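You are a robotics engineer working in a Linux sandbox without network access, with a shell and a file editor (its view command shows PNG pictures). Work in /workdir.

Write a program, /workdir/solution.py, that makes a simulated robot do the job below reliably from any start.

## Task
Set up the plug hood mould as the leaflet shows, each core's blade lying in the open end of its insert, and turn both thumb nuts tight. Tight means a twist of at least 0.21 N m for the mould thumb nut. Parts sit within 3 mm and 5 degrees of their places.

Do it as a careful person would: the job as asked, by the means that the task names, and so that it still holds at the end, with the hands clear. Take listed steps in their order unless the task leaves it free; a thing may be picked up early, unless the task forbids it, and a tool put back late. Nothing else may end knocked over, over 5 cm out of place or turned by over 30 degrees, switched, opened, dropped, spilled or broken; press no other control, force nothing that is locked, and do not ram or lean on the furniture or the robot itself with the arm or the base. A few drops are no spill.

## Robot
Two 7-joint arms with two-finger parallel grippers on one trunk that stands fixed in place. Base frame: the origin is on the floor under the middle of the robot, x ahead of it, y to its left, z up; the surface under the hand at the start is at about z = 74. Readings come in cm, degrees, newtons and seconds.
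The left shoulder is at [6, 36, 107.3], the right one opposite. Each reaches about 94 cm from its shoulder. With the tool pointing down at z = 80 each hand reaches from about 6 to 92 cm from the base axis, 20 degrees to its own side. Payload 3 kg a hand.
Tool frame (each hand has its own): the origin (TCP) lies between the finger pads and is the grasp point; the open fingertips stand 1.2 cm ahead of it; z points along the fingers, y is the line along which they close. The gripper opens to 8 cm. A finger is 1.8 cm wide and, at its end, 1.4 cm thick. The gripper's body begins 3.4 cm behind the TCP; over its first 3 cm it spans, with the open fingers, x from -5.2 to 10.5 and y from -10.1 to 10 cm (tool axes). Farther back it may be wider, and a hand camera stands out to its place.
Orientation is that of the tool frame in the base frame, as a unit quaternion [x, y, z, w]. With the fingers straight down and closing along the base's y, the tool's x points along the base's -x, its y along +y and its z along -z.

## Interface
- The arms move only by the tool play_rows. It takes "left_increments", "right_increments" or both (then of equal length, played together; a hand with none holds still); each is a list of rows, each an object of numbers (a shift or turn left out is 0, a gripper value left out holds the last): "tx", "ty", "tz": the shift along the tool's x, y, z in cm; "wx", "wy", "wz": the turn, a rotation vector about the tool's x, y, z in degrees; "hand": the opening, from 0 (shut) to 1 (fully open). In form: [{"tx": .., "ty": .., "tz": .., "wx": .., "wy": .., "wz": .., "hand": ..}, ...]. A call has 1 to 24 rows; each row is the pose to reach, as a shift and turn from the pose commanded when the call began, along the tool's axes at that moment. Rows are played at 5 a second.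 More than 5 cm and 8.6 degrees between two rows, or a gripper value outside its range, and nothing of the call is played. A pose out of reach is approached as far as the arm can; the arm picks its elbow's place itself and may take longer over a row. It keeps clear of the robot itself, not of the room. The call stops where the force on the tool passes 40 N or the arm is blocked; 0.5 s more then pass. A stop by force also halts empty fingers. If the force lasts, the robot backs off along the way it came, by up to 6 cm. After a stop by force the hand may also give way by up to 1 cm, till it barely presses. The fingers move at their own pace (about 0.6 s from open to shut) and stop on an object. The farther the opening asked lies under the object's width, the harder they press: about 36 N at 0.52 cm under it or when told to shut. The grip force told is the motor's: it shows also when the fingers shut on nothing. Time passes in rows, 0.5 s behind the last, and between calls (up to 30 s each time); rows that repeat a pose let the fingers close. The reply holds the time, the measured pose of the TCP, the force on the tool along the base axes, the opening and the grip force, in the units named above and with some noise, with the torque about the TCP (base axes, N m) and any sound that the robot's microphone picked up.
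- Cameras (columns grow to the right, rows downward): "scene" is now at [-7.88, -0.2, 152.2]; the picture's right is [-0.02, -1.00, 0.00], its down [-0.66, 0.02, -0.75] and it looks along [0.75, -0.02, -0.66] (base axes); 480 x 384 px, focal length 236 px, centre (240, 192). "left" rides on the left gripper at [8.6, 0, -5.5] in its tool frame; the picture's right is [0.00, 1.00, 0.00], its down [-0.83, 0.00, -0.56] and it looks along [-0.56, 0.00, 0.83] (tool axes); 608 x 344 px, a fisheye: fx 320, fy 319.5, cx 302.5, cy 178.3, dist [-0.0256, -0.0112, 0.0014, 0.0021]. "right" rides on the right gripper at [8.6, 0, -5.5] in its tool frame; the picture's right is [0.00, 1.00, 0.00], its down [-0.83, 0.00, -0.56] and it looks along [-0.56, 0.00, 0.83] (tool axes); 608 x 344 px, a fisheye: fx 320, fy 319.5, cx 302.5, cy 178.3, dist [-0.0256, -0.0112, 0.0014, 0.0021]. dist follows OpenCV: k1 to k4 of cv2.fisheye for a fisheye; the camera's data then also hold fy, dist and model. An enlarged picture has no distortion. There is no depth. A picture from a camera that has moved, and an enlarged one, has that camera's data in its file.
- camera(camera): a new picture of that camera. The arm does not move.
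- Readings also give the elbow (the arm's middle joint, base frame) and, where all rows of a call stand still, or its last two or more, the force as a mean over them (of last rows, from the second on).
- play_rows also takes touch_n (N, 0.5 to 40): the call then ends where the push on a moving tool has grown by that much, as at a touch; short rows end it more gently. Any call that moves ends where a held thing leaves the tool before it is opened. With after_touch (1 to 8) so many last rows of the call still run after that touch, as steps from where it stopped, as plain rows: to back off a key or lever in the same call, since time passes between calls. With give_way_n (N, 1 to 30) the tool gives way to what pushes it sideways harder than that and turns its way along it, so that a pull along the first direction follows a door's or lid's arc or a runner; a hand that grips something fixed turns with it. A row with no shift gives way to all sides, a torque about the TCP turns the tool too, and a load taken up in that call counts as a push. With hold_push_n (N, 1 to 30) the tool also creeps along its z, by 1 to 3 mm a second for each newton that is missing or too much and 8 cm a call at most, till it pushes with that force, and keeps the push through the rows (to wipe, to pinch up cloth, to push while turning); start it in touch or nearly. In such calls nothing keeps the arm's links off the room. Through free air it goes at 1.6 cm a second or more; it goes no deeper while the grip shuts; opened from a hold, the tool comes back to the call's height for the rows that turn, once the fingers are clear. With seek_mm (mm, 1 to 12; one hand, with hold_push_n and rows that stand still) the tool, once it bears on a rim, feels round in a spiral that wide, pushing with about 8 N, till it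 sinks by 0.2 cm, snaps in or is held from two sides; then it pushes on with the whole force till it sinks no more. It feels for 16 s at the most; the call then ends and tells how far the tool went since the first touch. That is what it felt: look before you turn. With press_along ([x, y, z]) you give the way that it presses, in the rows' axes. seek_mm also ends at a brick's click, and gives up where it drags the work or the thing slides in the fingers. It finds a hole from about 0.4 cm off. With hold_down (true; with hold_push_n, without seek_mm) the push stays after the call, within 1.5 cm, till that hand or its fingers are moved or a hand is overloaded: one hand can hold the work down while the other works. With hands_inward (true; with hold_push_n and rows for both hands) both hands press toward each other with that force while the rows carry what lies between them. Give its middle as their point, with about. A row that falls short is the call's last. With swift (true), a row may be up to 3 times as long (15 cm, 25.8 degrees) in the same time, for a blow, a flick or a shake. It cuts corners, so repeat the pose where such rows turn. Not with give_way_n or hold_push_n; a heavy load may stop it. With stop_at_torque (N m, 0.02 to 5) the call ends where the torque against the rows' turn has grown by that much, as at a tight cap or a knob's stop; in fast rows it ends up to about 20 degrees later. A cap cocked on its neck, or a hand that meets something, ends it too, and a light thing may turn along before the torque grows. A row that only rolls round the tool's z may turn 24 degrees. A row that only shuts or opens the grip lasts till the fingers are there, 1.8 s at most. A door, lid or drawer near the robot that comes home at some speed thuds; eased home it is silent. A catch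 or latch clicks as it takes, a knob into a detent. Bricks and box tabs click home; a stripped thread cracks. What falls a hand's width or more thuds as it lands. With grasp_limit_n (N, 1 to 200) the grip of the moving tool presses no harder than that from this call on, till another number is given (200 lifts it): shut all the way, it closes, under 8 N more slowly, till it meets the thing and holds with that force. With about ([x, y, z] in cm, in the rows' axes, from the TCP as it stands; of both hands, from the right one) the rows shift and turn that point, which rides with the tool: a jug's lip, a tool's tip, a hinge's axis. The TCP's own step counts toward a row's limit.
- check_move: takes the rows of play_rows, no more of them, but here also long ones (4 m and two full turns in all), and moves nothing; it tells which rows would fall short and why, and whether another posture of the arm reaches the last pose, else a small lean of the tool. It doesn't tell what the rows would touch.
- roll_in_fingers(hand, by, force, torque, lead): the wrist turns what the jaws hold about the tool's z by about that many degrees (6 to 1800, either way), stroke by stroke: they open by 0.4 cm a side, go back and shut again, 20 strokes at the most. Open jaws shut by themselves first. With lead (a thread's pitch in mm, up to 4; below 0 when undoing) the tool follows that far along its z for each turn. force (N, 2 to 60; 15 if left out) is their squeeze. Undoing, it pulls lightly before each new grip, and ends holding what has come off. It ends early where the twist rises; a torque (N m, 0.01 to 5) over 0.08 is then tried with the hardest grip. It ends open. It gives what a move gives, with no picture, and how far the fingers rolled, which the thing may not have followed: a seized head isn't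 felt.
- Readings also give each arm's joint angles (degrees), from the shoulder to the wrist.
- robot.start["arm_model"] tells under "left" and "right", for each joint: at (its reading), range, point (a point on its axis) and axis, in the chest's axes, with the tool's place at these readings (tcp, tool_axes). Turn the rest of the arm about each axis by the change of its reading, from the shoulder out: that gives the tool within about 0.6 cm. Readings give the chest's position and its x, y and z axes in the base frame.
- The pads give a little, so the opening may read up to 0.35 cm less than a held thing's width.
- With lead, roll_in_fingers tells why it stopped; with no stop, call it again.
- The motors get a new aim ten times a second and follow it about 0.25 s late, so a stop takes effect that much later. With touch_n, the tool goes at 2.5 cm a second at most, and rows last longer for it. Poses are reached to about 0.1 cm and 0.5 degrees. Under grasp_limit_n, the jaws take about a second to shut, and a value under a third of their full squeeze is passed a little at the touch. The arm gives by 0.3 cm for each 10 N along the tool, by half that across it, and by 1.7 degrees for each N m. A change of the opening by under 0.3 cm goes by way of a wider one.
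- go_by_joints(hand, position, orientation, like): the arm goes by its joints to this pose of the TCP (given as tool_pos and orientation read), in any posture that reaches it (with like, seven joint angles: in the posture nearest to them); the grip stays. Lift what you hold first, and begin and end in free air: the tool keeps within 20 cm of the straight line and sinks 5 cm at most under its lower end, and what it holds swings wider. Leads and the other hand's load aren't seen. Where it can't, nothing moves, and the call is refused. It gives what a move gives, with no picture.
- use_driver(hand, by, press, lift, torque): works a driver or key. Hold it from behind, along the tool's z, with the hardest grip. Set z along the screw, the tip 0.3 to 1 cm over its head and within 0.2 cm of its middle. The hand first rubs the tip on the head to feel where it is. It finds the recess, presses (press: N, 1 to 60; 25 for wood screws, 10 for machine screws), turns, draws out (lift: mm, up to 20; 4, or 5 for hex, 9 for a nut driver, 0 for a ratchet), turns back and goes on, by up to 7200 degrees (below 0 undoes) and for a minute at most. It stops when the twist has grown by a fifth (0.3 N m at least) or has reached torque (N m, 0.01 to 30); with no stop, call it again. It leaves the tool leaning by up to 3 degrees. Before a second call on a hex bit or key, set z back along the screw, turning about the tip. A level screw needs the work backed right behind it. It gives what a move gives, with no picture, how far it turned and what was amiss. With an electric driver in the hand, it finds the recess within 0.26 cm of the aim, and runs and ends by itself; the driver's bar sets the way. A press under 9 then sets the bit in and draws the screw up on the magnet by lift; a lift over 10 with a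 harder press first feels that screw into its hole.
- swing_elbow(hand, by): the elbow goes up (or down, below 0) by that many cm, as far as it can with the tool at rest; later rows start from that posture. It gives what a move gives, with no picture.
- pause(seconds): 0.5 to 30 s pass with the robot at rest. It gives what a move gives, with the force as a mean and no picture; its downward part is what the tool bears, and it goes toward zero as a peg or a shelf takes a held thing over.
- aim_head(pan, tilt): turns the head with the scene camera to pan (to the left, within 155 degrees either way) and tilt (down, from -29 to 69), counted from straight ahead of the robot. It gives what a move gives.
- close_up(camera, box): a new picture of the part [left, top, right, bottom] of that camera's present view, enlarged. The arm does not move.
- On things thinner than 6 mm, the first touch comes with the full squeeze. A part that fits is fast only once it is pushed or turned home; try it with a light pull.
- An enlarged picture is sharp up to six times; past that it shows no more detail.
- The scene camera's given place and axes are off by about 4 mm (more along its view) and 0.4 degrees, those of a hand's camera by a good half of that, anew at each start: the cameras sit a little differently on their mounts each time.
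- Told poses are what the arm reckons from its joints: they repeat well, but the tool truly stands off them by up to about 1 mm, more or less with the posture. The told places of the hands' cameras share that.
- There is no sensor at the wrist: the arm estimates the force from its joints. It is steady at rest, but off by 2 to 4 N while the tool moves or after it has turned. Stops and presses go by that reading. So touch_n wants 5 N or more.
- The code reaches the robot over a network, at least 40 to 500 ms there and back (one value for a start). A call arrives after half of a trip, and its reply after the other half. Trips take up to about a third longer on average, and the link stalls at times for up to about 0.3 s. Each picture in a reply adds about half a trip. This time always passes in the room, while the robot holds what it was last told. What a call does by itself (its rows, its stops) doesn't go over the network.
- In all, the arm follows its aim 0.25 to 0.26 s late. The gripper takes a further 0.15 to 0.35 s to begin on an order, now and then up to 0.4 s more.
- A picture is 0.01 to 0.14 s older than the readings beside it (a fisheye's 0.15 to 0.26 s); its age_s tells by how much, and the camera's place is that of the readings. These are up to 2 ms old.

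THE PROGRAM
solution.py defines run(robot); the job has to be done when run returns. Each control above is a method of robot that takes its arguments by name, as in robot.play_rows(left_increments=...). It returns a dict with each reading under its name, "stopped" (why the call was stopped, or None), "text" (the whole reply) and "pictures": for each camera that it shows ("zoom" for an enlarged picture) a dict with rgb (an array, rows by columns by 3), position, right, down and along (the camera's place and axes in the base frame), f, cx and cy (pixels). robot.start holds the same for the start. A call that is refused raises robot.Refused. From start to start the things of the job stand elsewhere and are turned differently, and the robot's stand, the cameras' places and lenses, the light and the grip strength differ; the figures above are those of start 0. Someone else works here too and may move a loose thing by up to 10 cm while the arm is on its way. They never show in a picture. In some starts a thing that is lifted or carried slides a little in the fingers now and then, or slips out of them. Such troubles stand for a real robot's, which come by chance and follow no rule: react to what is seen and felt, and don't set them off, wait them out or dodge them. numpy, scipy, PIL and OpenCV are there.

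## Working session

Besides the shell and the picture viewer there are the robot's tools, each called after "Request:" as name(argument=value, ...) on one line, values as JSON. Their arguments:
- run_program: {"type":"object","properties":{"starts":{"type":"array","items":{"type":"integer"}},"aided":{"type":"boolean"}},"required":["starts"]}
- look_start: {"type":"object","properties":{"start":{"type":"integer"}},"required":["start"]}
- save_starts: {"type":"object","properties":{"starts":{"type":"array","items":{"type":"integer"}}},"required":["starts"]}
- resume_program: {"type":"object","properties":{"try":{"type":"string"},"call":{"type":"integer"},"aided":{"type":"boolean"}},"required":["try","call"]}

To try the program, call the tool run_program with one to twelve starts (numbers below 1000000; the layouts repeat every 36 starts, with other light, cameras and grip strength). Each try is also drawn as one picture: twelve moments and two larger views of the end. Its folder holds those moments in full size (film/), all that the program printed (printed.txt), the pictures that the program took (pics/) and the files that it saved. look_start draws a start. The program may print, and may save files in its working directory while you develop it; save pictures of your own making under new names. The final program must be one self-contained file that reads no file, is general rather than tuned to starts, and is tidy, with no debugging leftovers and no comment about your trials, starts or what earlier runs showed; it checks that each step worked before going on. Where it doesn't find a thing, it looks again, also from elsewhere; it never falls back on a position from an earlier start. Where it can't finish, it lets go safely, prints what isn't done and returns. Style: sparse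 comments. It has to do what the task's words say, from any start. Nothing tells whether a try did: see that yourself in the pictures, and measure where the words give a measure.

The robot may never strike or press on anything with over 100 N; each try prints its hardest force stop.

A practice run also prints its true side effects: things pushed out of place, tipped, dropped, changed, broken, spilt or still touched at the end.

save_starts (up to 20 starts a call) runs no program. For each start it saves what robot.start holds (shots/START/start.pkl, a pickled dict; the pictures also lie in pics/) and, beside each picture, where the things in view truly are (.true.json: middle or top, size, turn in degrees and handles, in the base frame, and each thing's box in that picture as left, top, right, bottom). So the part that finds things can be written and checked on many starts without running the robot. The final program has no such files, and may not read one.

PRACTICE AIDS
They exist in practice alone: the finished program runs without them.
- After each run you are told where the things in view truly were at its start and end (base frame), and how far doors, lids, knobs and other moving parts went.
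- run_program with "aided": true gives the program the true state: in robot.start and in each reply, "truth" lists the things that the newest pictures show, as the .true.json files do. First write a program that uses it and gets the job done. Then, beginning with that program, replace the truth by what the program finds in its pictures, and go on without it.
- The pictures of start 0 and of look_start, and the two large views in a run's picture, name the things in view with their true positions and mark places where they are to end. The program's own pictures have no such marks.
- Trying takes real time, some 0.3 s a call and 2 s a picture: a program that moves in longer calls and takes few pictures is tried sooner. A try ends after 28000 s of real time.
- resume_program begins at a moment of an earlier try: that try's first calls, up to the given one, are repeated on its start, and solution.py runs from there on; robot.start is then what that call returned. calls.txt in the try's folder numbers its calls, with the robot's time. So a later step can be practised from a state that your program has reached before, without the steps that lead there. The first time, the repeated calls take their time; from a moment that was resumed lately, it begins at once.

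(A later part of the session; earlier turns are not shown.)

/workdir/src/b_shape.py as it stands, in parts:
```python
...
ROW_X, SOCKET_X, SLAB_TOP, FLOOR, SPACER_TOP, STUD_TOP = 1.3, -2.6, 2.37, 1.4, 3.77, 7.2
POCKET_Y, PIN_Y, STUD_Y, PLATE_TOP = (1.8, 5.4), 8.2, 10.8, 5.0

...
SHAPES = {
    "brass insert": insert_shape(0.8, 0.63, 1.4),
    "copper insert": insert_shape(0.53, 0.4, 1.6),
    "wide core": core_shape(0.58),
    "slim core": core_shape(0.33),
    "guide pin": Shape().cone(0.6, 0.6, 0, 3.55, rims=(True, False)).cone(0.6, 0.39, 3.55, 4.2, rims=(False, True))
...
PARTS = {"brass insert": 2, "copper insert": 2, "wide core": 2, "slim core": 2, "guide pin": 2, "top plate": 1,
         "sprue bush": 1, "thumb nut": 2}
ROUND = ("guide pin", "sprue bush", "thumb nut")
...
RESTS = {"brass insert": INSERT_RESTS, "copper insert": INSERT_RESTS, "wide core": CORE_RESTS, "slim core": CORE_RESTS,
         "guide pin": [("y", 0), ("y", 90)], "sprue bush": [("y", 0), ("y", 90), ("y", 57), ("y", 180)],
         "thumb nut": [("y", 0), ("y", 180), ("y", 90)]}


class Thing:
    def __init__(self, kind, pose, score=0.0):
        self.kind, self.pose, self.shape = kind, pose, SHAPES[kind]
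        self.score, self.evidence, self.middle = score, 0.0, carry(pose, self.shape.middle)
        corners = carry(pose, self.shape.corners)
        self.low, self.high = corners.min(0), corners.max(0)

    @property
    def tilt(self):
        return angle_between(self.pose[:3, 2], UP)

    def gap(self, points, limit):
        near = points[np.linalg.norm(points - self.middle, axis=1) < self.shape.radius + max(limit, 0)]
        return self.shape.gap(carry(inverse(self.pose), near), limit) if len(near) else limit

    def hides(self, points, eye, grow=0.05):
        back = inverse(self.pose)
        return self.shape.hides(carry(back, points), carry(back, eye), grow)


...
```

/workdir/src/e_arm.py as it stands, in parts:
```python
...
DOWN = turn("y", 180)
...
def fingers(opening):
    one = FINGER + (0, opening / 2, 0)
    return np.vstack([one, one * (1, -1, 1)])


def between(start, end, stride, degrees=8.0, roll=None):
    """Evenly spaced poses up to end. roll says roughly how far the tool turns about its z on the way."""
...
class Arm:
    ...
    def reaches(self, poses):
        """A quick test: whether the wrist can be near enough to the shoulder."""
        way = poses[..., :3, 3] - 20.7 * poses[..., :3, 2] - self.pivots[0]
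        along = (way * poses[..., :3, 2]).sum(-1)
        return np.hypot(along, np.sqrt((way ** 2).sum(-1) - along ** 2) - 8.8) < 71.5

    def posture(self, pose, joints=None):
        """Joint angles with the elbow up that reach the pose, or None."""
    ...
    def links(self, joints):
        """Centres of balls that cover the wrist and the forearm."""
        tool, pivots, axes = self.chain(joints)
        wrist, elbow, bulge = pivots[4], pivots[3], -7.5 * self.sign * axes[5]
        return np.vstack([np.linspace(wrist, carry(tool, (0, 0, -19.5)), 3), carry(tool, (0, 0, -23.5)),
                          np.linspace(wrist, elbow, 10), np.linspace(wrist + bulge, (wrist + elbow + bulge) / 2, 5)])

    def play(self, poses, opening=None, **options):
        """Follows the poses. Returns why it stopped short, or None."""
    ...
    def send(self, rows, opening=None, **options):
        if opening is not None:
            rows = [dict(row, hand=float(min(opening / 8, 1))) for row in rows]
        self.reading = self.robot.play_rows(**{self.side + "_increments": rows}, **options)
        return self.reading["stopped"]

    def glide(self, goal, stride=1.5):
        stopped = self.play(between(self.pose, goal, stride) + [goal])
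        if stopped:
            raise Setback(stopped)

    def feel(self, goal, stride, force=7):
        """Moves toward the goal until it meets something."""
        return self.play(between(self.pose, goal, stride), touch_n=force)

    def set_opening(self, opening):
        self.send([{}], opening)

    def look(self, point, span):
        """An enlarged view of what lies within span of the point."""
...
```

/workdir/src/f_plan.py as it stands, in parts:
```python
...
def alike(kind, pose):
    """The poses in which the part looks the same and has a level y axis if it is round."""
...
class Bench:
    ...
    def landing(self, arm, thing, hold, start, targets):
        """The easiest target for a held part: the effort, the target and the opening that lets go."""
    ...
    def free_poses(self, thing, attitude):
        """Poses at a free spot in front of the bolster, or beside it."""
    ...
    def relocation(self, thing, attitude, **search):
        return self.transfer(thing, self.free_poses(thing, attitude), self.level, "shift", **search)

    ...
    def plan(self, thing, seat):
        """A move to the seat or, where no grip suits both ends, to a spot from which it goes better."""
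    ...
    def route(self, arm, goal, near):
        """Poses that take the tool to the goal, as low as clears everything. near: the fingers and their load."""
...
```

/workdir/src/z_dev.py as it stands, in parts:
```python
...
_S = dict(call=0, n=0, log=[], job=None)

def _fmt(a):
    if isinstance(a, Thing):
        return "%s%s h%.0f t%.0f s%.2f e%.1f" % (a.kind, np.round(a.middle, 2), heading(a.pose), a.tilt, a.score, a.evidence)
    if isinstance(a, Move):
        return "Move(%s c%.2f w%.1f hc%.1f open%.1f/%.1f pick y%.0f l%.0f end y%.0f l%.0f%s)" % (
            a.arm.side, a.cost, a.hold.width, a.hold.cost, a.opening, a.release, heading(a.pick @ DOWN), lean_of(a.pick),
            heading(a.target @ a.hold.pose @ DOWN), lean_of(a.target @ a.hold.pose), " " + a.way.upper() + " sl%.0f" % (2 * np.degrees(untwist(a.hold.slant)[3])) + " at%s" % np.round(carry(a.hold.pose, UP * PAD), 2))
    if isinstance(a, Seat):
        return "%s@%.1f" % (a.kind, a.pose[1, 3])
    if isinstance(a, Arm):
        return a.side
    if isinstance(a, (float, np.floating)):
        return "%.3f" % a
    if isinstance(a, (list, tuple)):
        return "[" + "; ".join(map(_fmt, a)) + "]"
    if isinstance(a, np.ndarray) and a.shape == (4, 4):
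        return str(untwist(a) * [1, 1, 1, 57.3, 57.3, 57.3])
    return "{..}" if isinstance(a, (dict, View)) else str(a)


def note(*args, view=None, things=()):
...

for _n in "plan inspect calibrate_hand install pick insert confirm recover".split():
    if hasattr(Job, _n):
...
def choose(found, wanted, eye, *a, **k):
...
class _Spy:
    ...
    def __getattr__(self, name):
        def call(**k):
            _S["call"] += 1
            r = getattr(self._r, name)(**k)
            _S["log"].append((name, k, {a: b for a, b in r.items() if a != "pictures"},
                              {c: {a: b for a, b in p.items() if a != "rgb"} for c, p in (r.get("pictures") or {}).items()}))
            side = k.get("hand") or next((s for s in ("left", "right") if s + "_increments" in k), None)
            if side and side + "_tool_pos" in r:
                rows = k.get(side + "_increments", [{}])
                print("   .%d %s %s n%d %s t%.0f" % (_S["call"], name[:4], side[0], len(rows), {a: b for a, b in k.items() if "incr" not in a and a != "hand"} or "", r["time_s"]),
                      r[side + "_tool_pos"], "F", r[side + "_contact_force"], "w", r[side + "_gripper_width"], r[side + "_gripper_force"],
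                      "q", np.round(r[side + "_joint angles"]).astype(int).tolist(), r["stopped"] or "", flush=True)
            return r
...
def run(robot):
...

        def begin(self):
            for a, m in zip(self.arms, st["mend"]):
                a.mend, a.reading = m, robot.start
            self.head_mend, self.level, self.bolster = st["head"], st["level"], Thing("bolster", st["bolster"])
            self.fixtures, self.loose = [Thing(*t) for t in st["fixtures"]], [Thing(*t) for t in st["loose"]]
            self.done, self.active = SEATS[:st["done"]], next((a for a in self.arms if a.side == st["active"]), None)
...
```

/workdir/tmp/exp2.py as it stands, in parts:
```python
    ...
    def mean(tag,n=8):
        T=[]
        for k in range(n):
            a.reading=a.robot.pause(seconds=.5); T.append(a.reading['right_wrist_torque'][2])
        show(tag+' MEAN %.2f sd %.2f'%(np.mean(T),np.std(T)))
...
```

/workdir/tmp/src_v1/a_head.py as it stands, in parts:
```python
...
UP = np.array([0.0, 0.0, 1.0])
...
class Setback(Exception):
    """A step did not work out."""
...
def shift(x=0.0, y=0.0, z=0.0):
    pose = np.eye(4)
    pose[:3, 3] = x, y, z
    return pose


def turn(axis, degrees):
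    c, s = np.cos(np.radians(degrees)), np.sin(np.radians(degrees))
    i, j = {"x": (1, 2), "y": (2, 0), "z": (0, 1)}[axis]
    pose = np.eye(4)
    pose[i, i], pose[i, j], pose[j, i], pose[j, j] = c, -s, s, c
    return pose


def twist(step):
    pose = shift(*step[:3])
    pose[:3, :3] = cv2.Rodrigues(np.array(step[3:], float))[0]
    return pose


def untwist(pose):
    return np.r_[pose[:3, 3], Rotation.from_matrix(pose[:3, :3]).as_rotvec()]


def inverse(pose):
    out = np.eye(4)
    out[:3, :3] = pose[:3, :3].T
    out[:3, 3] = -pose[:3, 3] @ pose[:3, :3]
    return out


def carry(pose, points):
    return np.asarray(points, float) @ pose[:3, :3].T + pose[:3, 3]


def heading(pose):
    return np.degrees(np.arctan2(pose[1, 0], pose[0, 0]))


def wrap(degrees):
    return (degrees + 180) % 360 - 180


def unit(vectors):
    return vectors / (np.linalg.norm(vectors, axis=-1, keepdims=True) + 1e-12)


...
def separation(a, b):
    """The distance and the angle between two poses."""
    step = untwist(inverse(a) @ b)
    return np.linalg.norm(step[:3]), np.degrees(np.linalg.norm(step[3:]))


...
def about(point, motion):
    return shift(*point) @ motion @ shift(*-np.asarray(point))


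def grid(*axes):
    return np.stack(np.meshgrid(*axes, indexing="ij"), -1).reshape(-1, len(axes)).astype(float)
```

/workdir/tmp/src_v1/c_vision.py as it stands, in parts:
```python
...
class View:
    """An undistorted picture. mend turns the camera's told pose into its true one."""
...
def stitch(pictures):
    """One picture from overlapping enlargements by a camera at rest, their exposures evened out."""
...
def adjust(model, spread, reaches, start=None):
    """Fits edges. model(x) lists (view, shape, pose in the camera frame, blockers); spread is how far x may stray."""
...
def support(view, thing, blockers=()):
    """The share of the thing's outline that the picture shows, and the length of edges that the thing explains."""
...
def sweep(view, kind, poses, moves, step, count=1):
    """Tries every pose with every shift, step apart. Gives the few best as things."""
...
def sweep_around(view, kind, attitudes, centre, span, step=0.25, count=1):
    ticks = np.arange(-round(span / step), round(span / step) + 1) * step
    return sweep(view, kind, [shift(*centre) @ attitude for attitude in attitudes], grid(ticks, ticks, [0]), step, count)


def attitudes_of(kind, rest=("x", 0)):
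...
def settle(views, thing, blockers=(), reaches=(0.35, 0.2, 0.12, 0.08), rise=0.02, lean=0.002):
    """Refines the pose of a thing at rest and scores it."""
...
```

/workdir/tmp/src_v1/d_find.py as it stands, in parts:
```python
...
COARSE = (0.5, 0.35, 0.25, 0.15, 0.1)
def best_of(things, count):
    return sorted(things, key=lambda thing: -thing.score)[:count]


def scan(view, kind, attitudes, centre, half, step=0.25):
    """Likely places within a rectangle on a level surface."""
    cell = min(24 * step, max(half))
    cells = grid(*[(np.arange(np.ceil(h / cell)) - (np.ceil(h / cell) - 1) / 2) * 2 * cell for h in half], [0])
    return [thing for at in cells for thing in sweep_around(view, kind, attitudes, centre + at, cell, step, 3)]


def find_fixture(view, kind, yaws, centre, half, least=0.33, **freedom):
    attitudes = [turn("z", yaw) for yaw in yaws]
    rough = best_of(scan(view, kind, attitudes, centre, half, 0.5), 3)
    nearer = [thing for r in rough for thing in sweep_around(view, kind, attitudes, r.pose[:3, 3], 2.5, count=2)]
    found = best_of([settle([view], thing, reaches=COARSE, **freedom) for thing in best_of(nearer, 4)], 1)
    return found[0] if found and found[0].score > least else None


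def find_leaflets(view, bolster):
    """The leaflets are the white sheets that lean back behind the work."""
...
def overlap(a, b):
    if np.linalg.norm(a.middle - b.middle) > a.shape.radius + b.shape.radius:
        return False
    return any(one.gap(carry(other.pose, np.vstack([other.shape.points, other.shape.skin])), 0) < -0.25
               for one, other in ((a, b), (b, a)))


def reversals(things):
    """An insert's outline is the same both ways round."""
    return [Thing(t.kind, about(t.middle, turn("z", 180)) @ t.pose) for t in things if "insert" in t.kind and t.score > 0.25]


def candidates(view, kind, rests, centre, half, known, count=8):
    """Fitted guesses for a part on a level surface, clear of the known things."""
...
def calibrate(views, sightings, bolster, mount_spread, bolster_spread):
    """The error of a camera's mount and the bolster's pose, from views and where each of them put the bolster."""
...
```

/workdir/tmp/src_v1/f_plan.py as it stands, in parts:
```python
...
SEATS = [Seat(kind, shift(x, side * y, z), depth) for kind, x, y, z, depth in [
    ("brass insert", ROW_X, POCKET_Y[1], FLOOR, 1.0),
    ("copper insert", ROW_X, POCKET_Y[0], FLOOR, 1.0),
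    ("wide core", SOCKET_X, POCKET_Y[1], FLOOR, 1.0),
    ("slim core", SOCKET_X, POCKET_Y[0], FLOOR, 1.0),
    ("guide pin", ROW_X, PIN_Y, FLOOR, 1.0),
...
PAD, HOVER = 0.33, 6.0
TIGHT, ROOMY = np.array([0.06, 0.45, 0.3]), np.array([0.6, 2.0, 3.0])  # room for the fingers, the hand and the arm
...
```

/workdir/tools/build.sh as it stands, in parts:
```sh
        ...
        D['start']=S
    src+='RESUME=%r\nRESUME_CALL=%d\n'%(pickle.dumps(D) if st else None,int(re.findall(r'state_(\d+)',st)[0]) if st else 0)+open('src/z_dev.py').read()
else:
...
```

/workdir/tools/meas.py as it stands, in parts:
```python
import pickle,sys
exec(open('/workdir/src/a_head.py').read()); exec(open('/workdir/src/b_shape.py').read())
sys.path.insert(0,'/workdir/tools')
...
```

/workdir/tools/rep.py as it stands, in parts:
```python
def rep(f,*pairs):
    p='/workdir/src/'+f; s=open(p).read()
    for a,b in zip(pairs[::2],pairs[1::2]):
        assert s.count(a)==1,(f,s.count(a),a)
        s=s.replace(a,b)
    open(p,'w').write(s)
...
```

View /workdir/tmp/a.png

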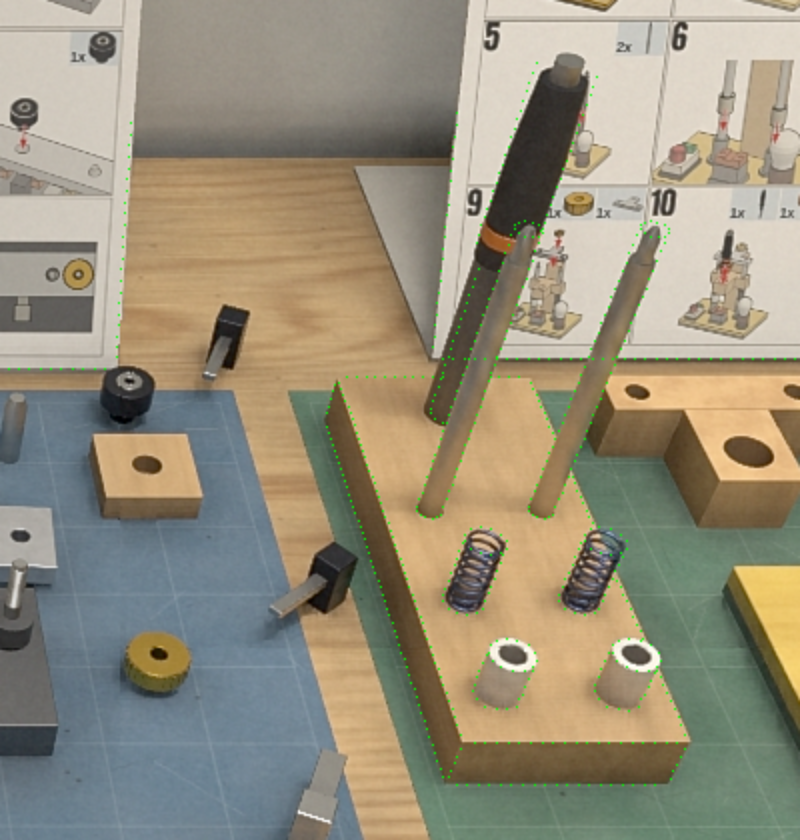

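```bash
cd /workdir && cat > src/g_job.py <<'E'
# ---------------------------------------------------------------- looking round

LOOKALIKES = {"brass insert": "copper insert", "copper insert": "brass insert", "wide core": "slim core",
              "slim core": "wide core", "thumb nut": "sprue bush", "sprue bush": "thumb nut"}


def flattened(thing, level):
    return Thing(thing.kind, shift(*thing.pose[:2, 3], level) @ turn("z", heading(thing.pose)), thing.score)


class Scout(Bench):
    """Moves the hands about and finds the things."""

    def __init__(self, robot):
        super().__init__([Arm(robot, "left"), Arm(robot, "right")])
        self.robot, self.head_mend = robot, None
        self.load = None  # the held part, posed in the tool's frame
        self.inspected, self.decoys, self.setbacks = [], [], 0

    def travel(self, arm, goal, opening=None):
        if self.active not in (None, arm):
            self.park()
        self.active = arm
        near = np.vstack([fingers(arm.opening)[::3], fingers(opening or arm.opening)[1::3]])
        if self.load:
            near = np.vstack([near, carry(self.load.pose, np.vstack([self.load.shape.corners, self.load.shape.points]))])
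        stopped = arm.play(self.route(arm, goal, near) + [goal] * 2, opening)
        distance, angle = separation(arm.pose, goal)
        if stopped or distance > 1 or angle > 5:
            raise Setback(stopped or "the arm fell short")

    def park(self):
        if self.active:
            self.travel(self.active, self.active.home)
            self.active = None

    def overview(self):
        lens = self.robot.start["pictures"]["scene"]
        size = np.array(lens["rgb"].shape[1::-1]) * lens["f"] / 1060
        middles = grid([0, -0.95, 0.95], [-0.46, 0.47]) * size + (lens["cx"], lens["cy"])
        boxes = [np.r_[at - size / 2, at + size / 2].tolist() for at in middles]
        return stitch([self.robot.close_up(camera="scene", box=box)["pictures"]["zoom"] for box in boxes])

    def begin(self):
        """Finds the bolster, calibrates the three cameras on it, and then finds the parts."""
        self.park()
        for arm in self.arms:
            arm.play(between(arm.pose, arm.home, 4))
        self.robot.aim_head(pan=(0, 12, -12)[self.setbacks % 3], tilt=46)
        picture = self.overview()
        view, ahead = View(picture), np.array([66, 0, self.level])
        sighting = (find_fixture(view, "bolster", range(-30, 31, 2), ahead, (24, 36), rise=0.5)
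                    or find_fixture(view, "bolster", range(0, 360, 2), ahead, (36, 60), rise=0.5))
        if not sighting:
            raise Setback("the bolster is not in sight")
        self.bolster = flattened(sighting, self.level)
        self.map_fixtures(view)
        self.level = np.mean([self.calibrate_hand(arm) for arm in self.arms[::-1]])
        self.bolster = flattened(self.bolster, self.level)
        self.head_mend, _ = calibrate([view], [sighting], self.bolster, [0.4, 0.4, 0.6] + [0.007] * 3, [0.03] * 3 + [1e-3] * 3)
        self.survey(picture)

    def calibrate_hand(self, arm):
        """Learns how the hand's camera truly sits by looking at the bolster from all round. Gives the bench's height."""
        views, sightings = [], []
        for yaw, pitch, distance in ((-50, 0, 19), (0, 0, 18), (60, -15, 21), (120, 25, 17)):
            middle = carry(self.bolster.pose, (0, 2 * arm.sign, SLAB_TOP))
            self.travel(arm, arm.facing(middle, distance, -arm.sign * yaw, pitch), 8)
            view = arm.look(middle, 14)
            sighting = find_fixture(view, "bolster", heading(self.bolster.pose) + np.arange(-2, 3), self.bolster.pose[:3, 3],
                                    (2.5, 2.5), rise=0.3, lean=0.005)
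            if sighting:
                views.append(view)
                sightings.append(sighting)
                self.bolster = flattened(sighting, self.level)
        if len(views) < 3:
            raise Setback(f"the {arm.side} hand's camera does not make out the bolster")
        arm.mend, bolster = calibrate(views, sightings, self.bolster, [0.25] * 3 + [0.005] * 3, [1, 1, 0.07, 1e-3, 1e-3, 0.05])
        self.bolster = flattened(bolster, self.level)
        return bolster.pose[2, 3]

    def map_fixtures(self, view):
        centre, yaws = carry(self.bolster.pose, (8, -5, 0)), heading(self.bolster.pose) + np.arange(-9, 10, 3)
        found = [find_fixture(view, kind, yaws, centre, (24, 48)) for kind in ("pin block", "bush block", "rack")]
        self.fixtures = find_leaflets(view, self.bolster) + [thing for thing in found if thing]

    def follow_bolster(self, view):
        stayed = settle([view], self.bolster, self.seated)
        guesses = scan(view, "bolster", attitudes_of("bolster"), self.bolster.pose[:3, 3], (12, 12))
        best = best_of([stayed] + [settle([view], guess, reaches=COARSE) for guess in best_of(guesses, 4)], 1)[0]
        distance, angle = separation(best.pose, self.bolster.pose)
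        if best.score > 0.3 and (distance > 0.25 or angle > 1):
            self.bolster = flattened(best, self.level)

    def guesses(self, view, kind, rests, centre, half, known, anywhere=False):
        """Where a part may be on the bench or, if anywhere, also on top of the other things."""
        surfaces = [(centre, half)]
        for thing in known if anywhere else ():
            if thing.kind in DECKS:
                surfaces.append((np.r_[thing.middle[:2], thing.low[2] + DECKS[thing.kind]], (thing.high - thing.low)[:2] / 2))
        return [thing for at, extent in surfaces for thing in candidates(view, kind, rests, at, extent, known)
                if not any(np.linalg.norm(thing.middle - decoy) < 1.2 for decoy in self.decoys)]

    def survey(self, picture, fallen=None):
        """Lists the loose parts. One kind of them may have fallen and lie anyhow."""
        view = View(picture, self.head_mend)
        self.follow_bolster(view)
        self.map_fixtures(view)
        checks = [(thing, settle([view], thing, self.standing)) for thing in self.loose if thing in self.inspected]
        self.loose = [thing for thing, seen in checks if seen.score > 0.4 and separation(thing.pose, seen.pose)[0] < 0.5]
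        wanted = Counter(PARTS) - Counter(thing.kind for thing in self.done + self.loose)
        centre, found = carry(self.bolster.pose, (-2, 0, 0)), []
        for kind in wanted:
            rests = RESTS[kind][:None if kind == fallen else 2 if kind in ("guide pin", "sprue bush") else 1]
            found += self.guesses(view, kind, rests, centre, (36, 42), self.standing + self.loose, kind == fallen)
        self.loose += choose(found, wanted, view.eye)
        note("survey", self.fixtures, view=view, things=self.loose + self.standing)

    def search(self, kind, near):
        """Looks the bench over with the hands' cameras, from the point near outward."""
        spots = carry(self.bolster.pose, grid([-20, -2, 14], [-26, -9, 9, 27], [0]))
        for spot in sorted(spots, key=lambda at: np.linalg.norm(at - near)):
            arm = self.arms[int(spot[1] < 0)]
            for pose in (arm.facing(spot, distance, 0, pitch) for distance in (23, 30) for pitch in (25, 10, -5)):
                joints = arm.posture(pose)
                if joints is not None and (self.room(pose, fingers(8), arm.links(joints), self.standing) >= ROOMY).all():
                    self.travel(arm, pose, 8)
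                    view, known = arm.look(spot, 15), self.standing + self.loose + arm.jaws
                    found = choose(self.guesses(view, kind, RESTS[kind], spot, (12, 12), known, True), PARTS, view.eye, 0.5)[:1]
                    self.loose += found
                    if found:
                        return
                    break

    def inspect(self, arm, thing):
        """Takes a close look at a loose part and notes how it lies."""
        self.loose.remove(thing)
        view = arm.look(thing.middle, min(thing.shape.radius + 3, 11))
        blockers, askew = self.standing + arm.jaws, thing.low[2] > self.level + 0.5
        levels = [self.level, thing.low[2]] if askew else [self.level]
        found = [settle([view], guess, blockers, rise=0.05)
                 for kind in {thing.kind, LOOKALIKES.get(thing.kind, thing.kind)} for rest in RESTS[kind] for level in levels
                 for guess in sweep_around(view, kind, attitudes_of(kind, rest), np.r_[thing.middle[:2], level], 2.1, 0.15)]
        found += [settle([view], guess, blockers, rise=0.05) for guess in reversals(found)]
        if askew:
            found += [settle([view], guess, blockers, rise=0.15, lean=0.1) for guess in best_of(found, 3) + [thing]]
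        best = choose(found, PARTS, view.eye, 0.36)[:1]
        if not best:
            self.decoys.append(thing.middle)
        elif best[0].score > 0.47 or self.setbacks:
            self.loose = [other for other in self.loose if not overlap(other, best[0])] + best
            self.inspected += best
            if best[0].kind == thing.kind:
                return best[0]
        raise Setback(f"the {thing.kind} is not where it was seen")

    def regard_load(self, arm, view, blockers):
        """Notes how the part sits in the fingers, where it may have slid."""
        kind, tool = self.load.kind, arm.pose

        def fitted(pose, spread):
            def moved(x):
                return tool @ about(UP * PAD, twist(x)) @ inverse(tool) @ pose

            x = adjust(lambda x: [(view, SHAPES[kind], inverse(view.pose) @ moved(x), blockers)], spread, (0.3, 0.2, 0.12, 0.07))
            return Thing(kind, moved(x), support(view, Thing(kind, moved(x)), blockers)[0])

        stayed = fitted(tool @ self.load.pose, [0.08, 0.08, 0.06, 0.008, 0.01, 0.008])
        turned = [tool @ about(UP * PAD, turn("y", angle)) @ self.load.pose for angle in range(-30, 31, 3)]
        slides = grid(np.arange(-9, 10) * 0.1, [0], np.arange(-9, 10) * 0.1) @ tool[:3, :3].T
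        guesses = best_of([guess for pose in turned for guess in sweep(view, kind, [pose], slides, 0.1)], 4) + [stayed]
        slid = best_of([fitted(guess.pose, [0.3, 0.08, 0.3, 0.01, 0.04, 0.01]) for guess in guesses], 1)[0]
        best = slid if slid.score > 1.1 * stayed.score + 0.04 else stayed
        note("load", inverse(tool) @ stayed.pose @ inverse(self.load.pose), stayed.score, "slid" + "!" * (best is slid),
             inverse(tool) @ slid.pose @ inverse(self.load.pose), slid.score, best, view=view, things=[best])
        if best.score > 0.3:
            self.load = Thing(kind, inverse(tool) @ best.pose)
        return best.score

    def aim(self, arm, seat):
        """Looks at the held part and its seat together. Gives the pose of the bolster as this hand sees it."""
        view = arm.look(carry(arm.pose @ self.load.pose, (0, 0, 0.3)), 7)
        mould = [self.bolster] + self.seated
        if self.regard_load(arm, view, mould + arm.jaws) < 0.3:
            raise Setback(f"the {seat.kind} sits badly in the fingers")
        base = mould.pop(-1 if seat.kind == "sprue bush" else 0)
        blockers = mould + arm.jaws + [Thing(seat.kind, arm.pose @ self.load.pose)]
        spot = carry(self.bolster.pose @ seat.pose, UP * seat.depth)
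        x = adjust(lambda x: [(view, base.shape, inverse(view.pose) @ about(spot, twist(x)) @ base.pose, blockers)],
                   [0.2, 0.2, 0.06, 0.002, 0.002, 0.006], (0.35, 0.25, 0.15, 0.1, 0.07))
        seen = Thing(base.kind, about(spot, twist(x)) @ base.pose)
        note("aim", twist(x), support(view, seen, blockers), view=view, things=[blockers[-1], seen])
        if support(view, seen, blockers)[1] < 0:
            raise Setback("the bolster is not where it was seen")
        return about(spot, twist(x * (1, 1, 1, 0, 0, 1))) @ self.bolster.pose

    def view_seat(self, arm, kind, pose):
        """Looks at a part that was let go at pose. Gives whether it is there, and the part as seen, if at all."""
        expected, blockers = Thing(kind, pose), [self.bolster] + self.seated + arm.jaws
        view = arm.look(expected.middle, min(expected.shape.radius + 3, 11))
        there = settle([view], expected, blockers, (0.2, 0.12, 0.08))
        astray = [settle([view], Thing(kind, shift(z=rise) @ pose), blockers, rise=0.1, lean=0.05) for rise in (0.5, 1)]
        astray = [thing for thing in astray if np.linalg.norm(np.cross(thing.middle - there.middle, unit(there.middle - view.eye))) > 0.2]
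        astray += [settle([view], thing, blockers) for thing in reversals([there])]
        best = max([there] + astray, key=lambda thing: thing.score * (1.15 if thing is there else 1))
        note("seat", there, there.middle - expected.middle, astray, view=view, things=[best])
        if best.score < 0.25:
            return False, None
        return best is there and np.linalg.norm(there.middle - expected.middle) < 0.28, best


E
cat > src/h_run.py <<'E'
# ---------------------------------------------------------------- the job

THREAD_PITCH, STROKE, TIGHT_TORQUE = 0.125, 288, 0.3
NUT_TOOL = shift(z=2.05) @ DOWN  # high enough for the fingertips to pass over the guide pin
MOST_SETBACKS = 9


class Job(Scout):
    def __init__(self, robot):
        super().__init__(robot)
        self.move, self.shifts = None, 0
        self.nut = None  # a nut that is on its stud but not tight yet: the arm, its final pose, and how far it has to go

    def hover_over(self, arm, move):
        """A pose above the grip from which to look, shifted aside where things are close."""
        joints, others = arm.posture(move.pick), self.others(move.thing)

        def ease(offset):
            room = self.room(shift(*offset) @ move.pick, fingers(5), arm.links(joints) + offset, others)
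            return (room / ROOMY).min() - 0.1 * np.hypot(*offset[:2]) + arm.reaches(shift(*offset) @ move.pick)

        offsets = grid([0, -1, 1], [0, -1, 1], [HOVER])
        return shift(*offsets[0] if joints is None else max(offsets, key=ease)) @ move.pick

    def approach(self, things, planner):
        """Brings a hand over the easiest of the things. Gives the move to make with it, or None."""
        for looks in range(5):
            move = min(filter(None, map(planner, things)), key=lambda option: option.cost, default=None)
            if not move:
                return None
            distance, angle = separation(move.arm.pose, shift(z=HOVER) @ move.pick)
            if not looks or distance > 2.5 or angle > 17:
                self.travel(move.arm, self.hover_over(move.arm, move), max(move.opening, 5))
                if looks < 3:
                    things = [self.inspect(move.arm, move.thing)]
                    continue
            return move

    def next_move(self, seat):
        things = [thing for thing in self.loose if thing.kind == seat.kind]
        if not things:
            raise Setback(f"no {seat.kind} is in sight")
        perched = [thing for thing in things if thing.low[2] > self.level + 0.5]
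        move = self.approach(perched or things, lambda thing: self.plan(thing, seat))
        if not move:
            neighbours = [other for other in self.loose if any(0 < np.linalg.norm(other.middle - thing.middle) - 1
                                                               < thing.shape.radius + 5 for thing in things)]
            move = self.approach(neighbours, lambda thing: self.relocation(thing, alike(thing.kind, thing.pose)[0]))
        if not move:
            self.decoys += [thing.middle for thing in things if thing not in self.inspected]
            raise Setback(f"no {seat.kind} is within reach")
        return move

    def check_grip(self):
        if not -0.45 < self.move.arm.opening - self.move.hold.width < 0.3 + 3 * abs(self.move.hold.slant[1, 2]):
            raise Setback(f"the {self.move.thing.kind} is not in the fingers")

    def pick(self, move):
        arm, thing, self.move = move.arm, move.thing, move
        above = self.hover_over(arm, move)
        arm.play(between(arm.pose, above, 1) + [above] * 3, move.opening)
        for height, stride in ((3, 0.5), (0, 0.5), (0, 0.2)):
            if height or separation(arm.pose, move.pick)[0] > 0.25:
                arm.feel(shift(z=height) @ move.pick, stride, 8)
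        if separation(arm.pose, move.pick)[0] > 0.25:
            raise Setback(f"the fingers met something on the way to the {thing.kind}")
        arm.glide(move.pick)
        arm.set_opening(0)
        self.check_grip()
        self.loose.remove(thing)
        off = untwist(inverse(arm.pose) @ move.pick) * (1, 0, 1, 0, 1, 0)
        self.load = Thing(thing.kind, twist(off) @ inverse(move.hold.pose))
        if move.way != "drag":
            arm.glide(shift(z=3) @ arm.pose, 1)
            self.check_grip()

    def let_go(self, arm, opening):
        arm.set_opening(opening)
        self.load = None
        arm.glide(shift(z=HOVER) @ arm.pose, 0.8)

    def set_down(self, arm, target, release):
        self.travel(arm, shift(z=1.5) @ target @ inverse(self.load.pose))
        self.regard_load(arm, arm.look(carry(arm.pose, self.load.middle), 7), arm.jaws)
        goal = target @ inverse(self.load.pose)
        arm.glide(shift(z=0.8) @ goal, 0.5)
        for _ in range(2):
            if arm.pose[2, 3] > goal[2, 3] + 0.15:
                arm.feel(shift(z=-0.1) @ goal, 0.15)
        self.loose.append(Thing(self.load.kind, target))
        self.let_go(arm, release)

    def draw_near(self, move):
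        move.arm.feel(shift(*move.target[:2, 3] - move.thing.pose[:2, 3], 0.05) @ move.arm.pose, 0.5, 15)
        self.loose.append(Thing(self.load.kind, shift(*move.arm.pose[:2, 3] - move.pick[:2, 3]) @ move.thing.pose))
        self.let_go(move.arm, move.release)

    def insert(self, move, seat):
        """Lowers the held part into its seat. Gives the seat's pose as this hand sees it and how far short it stopped."""
        arm, place = move.arm, inverse(self.bolster.pose) @ move.target
        home, entered = {"top plate": (0.2, 0.9), "thumb nut": (1, 1.6)}.get(seat.kind, (0.12, 0.5))
        self.travel(arm, shift(z=seat.depth + 1.1) @ move.target @ inverse(self.load.pose))
        for attempt in range(4):
            target = self.aim(arm, seat) @ place
            goal = target @ inverse(self.load.pose)
            if separation(arm.pose, goal)[1] < 2.5:
                arm.glide(shift(z=seat.depth + 0.3) @ goal, 0.4)
                for push in range(3 if attempt else 2):
                    if push and attempt and arm.pose[2, 3] - goal[2, 3] > entered:
                        arm.seek()
                    if arm.pose[2, 3] - goal[2, 3] > home:
                        arm.feel(shift(z=goal[2, 3] - 0.2 - arm.pose[2, 3]) @ arm.pose if push and attempt else shift(z=-0.2) @ goal, 0.12)
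                    self.check_grip()
                note("short", arm.pose[:3, 3] - goal[:3, 3])
                if arm.pose[2, 3] - goal[2, 3] < entered:
                    return target, arm.pose[2, 3] - goal[2, 3]
            arm.glide(shift(z=goal[2, 3] + seat.depth + 0.9 - arm.pose[2, 3]) @ arm.pose, 0.5)
            arm.glide(shift(z=seat.depth + 0.9) @ goal, 0.5)
        raise Setback(f"the {seat.kind} does not go in")

    def install(self, seat):
        move = self.next_move(seat)
        self.pick(move)
        if move.way == "seat":
            target, short = self.insert(move, seat)
            if seat.kind == "thumb nut":
                self.nut, self.load = (move.arm, target, short), None
                return
            self.let_go(move.arm, move.release)
            seated, seen = self.view_seat(move.arm, seat.kind, target)
            if not seated:
                self.loose += [seen] if seen else []
                self.inspected.append(seen)
                raise Setback(f"the {seat.kind} does not sit in its place")
            self.tick_off(seat)
        elif move.way == "drag":
            self.draw_near(move)
        else:
            self.set_down(move.arm, move.target, move.release)
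        self.shifts += move.way != "seat"
        if self.shifts > 5:
            raise Setback(f"no good grip on the {seat.kind} is found")

    def tighten(self, seat):
        """Runs the nut down in long strokes, then turns it until the wrist feels it tight."""
        arm, target, short = self.nut

        def tool(rise):
            return shift(*target[:3, 3] + UP * max(rise, 0)) @ turn("z", heading(arm.pose @ DOWN)) @ NUT_TOOL

        def stroke(degrees, rise):
            arm.roll(arm.roll_to_middle() - degrees / 2, 4)
            arm.glide(tool(rise))
            arm.set_opening(0)
            if arm.opening < 2:
                self.nut = None
                raise Setback("the thumb nut is not on its stud")
            arm.roll(degrees, 0)

        if separation(arm.pose, tool(short))[0] > 2:
            self.travel(arm, tool(4), 5)
            arm.feel(tool(short), 0.4)
        for done in range(int(short / (THREAD_PITCH * STROKE / 360))):
            self.nut = arm, target, short - (done + 1) * THREAD_PITCH * STROKE / 360
            stroke(STROKE, self.nut[2] - 0.1)
        for _ in range(6):
            arm.roll(arm.roll_to_middle(), 4)
            arm.glide(tool(0))
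            if arm.turn_until(TIGHT_TORQUE):
                break
        else:
            raise Setback("the thumb nut does not get tight")
        stroke(96, 0)
        self.let_go(arm, 4.2)
        seated, seen = self.view_seat(arm, seat.kind, target)
        if not seated:
            self.nut = arm, target, 0.3
            raise Setback("the thumb nut is not down on the plate")
        self.nut = None
        self.tick_off(seat)

    def tick_off(self, seat):
        self.done.append(seat)
        self.setbacks, self.shifts, self.decoys = 0, 0, []

    def free_hand(self):
        """Puts down whatever the working hand holds and takes the hand away."""
        arm = self.active
        if not arm:
            return
        arm.send([{}] * 3)
        if self.load and arm.opening < 0.3:
            self.load = None
        if not self.load and arm.opening > 0.3 and arm.squeeze > 5:
            arm.set_opening(arm.opening + 1)
        if arm.pose[2, 3] < self.level + 9:
            arm.feel(shift(z=3.5) @ arm.pose, 0.5, 20)
        if self.load:
            held, hold = Thing(self.load.kind, arm.pose @ self.load.pose), self.move.hold._replace(pose=inverse(self.load.pose))
            targets = self.free_poses(held, self.move.target)
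            _, target, release = min((self.landing(arm, held, one, arm.pose, targets) for one in (hold, self.move.hold)),
                                     key=lambda option: option[0])
            if target is None:
                raise Setback(f"there is nowhere to put the {held.kind} down")
            self.set_down(arm, target, release)
        self.park()

    def recover(self, seat):
        near = (self.active.pose if self.active else self.bolster.pose)[:3, 3]
        self.free_hand()
        if self.nut:
            return
        self.survey(self.overview(), seat.kind)
        guesses = [thing for thing in self.loose if thing.kind == seat.kind]
        if not guesses or len(self.decoys) in (2, 5) and not any(thing in self.inspected for thing in guesses):
            self.loose = [thing for thing in self.loose if thing not in guesses]
            self.search(seat.kind, near)

    def work(self):
        troubled = False
        while len(self.done) < len(SEATS) and self.setbacks < MOST_SETBACKS:
            seat = SEATS[len(self.done)]
            try:
                if self.head_mend is None:
                    self.begin()
                elif troubled:
                    self.recover(seat)
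                elif self.nut:
                    self.tighten(seat)
                else:
                    self.install(seat)
                troubled = False
            except (Setback, self.robot.Refused) as trouble:
                print(f"Setback with the {seat.kind}: {trouble}")
                self.setbacks, troubled = self.setbacks + 1, True

    def finish(self):
        for _ in range(3):
            try:
                self.free_hand()
            except (Setback, self.robot.Refused) as trouble:
                print(f"Setback while clearing the hands: {trouble}")
        left = [seat.kind for seat in SEATS[len(self.done):]]
        print("Not done: " + ", ".join(left) if left else "The mould is set up and both thumb nuts are tight.")


def run(robot):
    job = Job(robot)
    try:
        job.work()
    finally:
        job.finish()
E
python3 - <<'E'
exec(open('tools/rep.py').read())
rep('b_shape.py','''("y", 180), ("y", 90)]}
''','''("y", 180), ("y", 90)], "top plate": [("y", 0), ("y", 90), ("y", -90), ("y", 180)]}
DECKS = {"bolster": 2.4, "top plate": 1.6, "pin block": 1.8, "bush block": 1.6, "rack": 3}  # tops that a part may land on
''')
rep('d_find.py','''    return [thing for at in cells for thing in sweep_around(view, kind, attitudes, centre + at, cell, step, 3)]''',
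'''    found = [thing for at in cells for thing in sweep_around(view, kind, attitudes, centre + at, cell, step, 3)]
    return [thing for thing in found if (np.abs(thing.middle - centre)[:2] < np.add(half, 0.3)).all()]''')
rep('e_arm.py','''    @property
    def joints(self):''','''    @property
    def squeeze(self):
        return self.reading[self.side + "_gripper_force"]

    @property
    def jaws(self):
        sides = [self.pose @ turn("z", angle) @ shift(y=self.opening / 2) for angle in (0, 180)]
        return [Thing("palm", self.pose)] + [Thing("finger", pose) for pose in sides]

    @property
    def joints(self):''','''    def set_opening(self, opening):
        self.send([{}], opening)
''','''    def seek(self):
        """Presses down lightly and feels round for the hole."""
        self.send([{}] * 3, hold_push_n=8, seek_mm=3, press_along=(-self.pose[2, :3]).tolist())

    def set_opening(self, opening):
        self.send([{}], opening)

    def roll(self, degrees, opening):
        angles = np.linspace(0, degrees, int(abs(degrees) / 23.9) + 2)
        if self.send([{"wz": float(wrap(angle))} for angle in angles], opening):
            raise Setback(self.reading["stopped"])

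    def roll_to_middle(self):
        """The roll about the tool's z that brings the last joint to the middle of its range."""
        return self.sign * np.degrees(self.joints[6] - (self.low[6] + self.high[6]) / 2)

    def turn_until(self, torque):
        """Screws on for a turn at the most. Tells whether the twist rose to the torque."""
        self.reading = self.robot.roll_in_fingers(hand=self.side, by=360, force=60, torque=torque, lead=10 * THREAD_PITCH)
        return "twist" in (self.reading["stopped"] or "")

    def facing(self, point, distance, yaw, pitch):
        """The pose of the tool in which its camera looks at the point."""
        attitude = turn("z", yaw) @ DOWN @ turn("y", pitch)
        return shift(*point - carry(attitude @ self.mount, UP * distance)) @ attitude
''')
rep('h_run.py','THREAD_PITCH, STROKE, TIGHT_TORQUE = 0.125, 288, 0.3','STROKE, TIGHT_TORQUE = 285, 0.3')
rep('b_shape.py','POCKET_Y, PIN_Y, STUD_Y, PLATE_TOP = (1.8, 5.4), 8.2, 10.8, 5.0','POCKET_Y, PIN_Y, STUD_Y, PLATE_TOP, THREAD_PITCH = (1.8, 5.4), 8.2, 10.8, 5.0, 0.125')
rep('z_dev.py','''        return "%s%s h%.0f t%.0f s%.2f e%.1f" % (a.kind, np.round(a.middle, 2), heading(a.pose), a.tilt, a.score, a.evidence)''',
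'''        return "%s%s h%.0f t%.0f s%.2f e%.1f" % (a.kind, np.round(a.middle, 2), heading(a.pose), a.tilt, a.score, a.evidence) + _versus(a)''',
'''def _fmt(a):''','''def _versus(a):
    T = [t for t in _S.get("truth") or [] if a.kind in PARTS and a.kind.split()[0] in t["name"] and "block" not in t["name"] and "rod" not in t["name"]]
    if not T:
        return ""
    t = min(T, key=lambda t: np.linalg.norm(a.middle - t["centre"]))
    d = a.middle - t["centre"]
    h = 0 if a.kind in ROUND or a.tilt > 20 else wrap(heading(a.pose) - t["yaw"] - 90)
    h = (h + 90) % 180 - 90 if a.kind == "top plate" else h
    return " {%s%.2f %.2f %.2f h%.0f T%.0f}" % ("WRONG " * bool(np.linalg.norm(d) > .6 or abs(h) > 12 or abs(a.tilt - t["tilt"]) > 12), *d, h, t["tilt"])


def _fmt(a):''','''            r = getattr(self._r, name)(**k)
''','''            r = getattr(self._r, name)(**k)
            if r.get("truth"):
                _S["truth"] = r["truth"] + (_S.get("truth", []) if k.get("camera") == "scene" and _S["log"][-1][1].get("camera") == "scene" else [])
''','"plan inspect calibrate_hand install pick insert confirm recover"','"plan inspect calibrate_hand search set_down draw_near tighten recover"',
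'''        def begin(self):
''','''        def begin(self):
            _S["job"] = self
''')
E
tools/build.sh dev
```

```text
1741 lines
```

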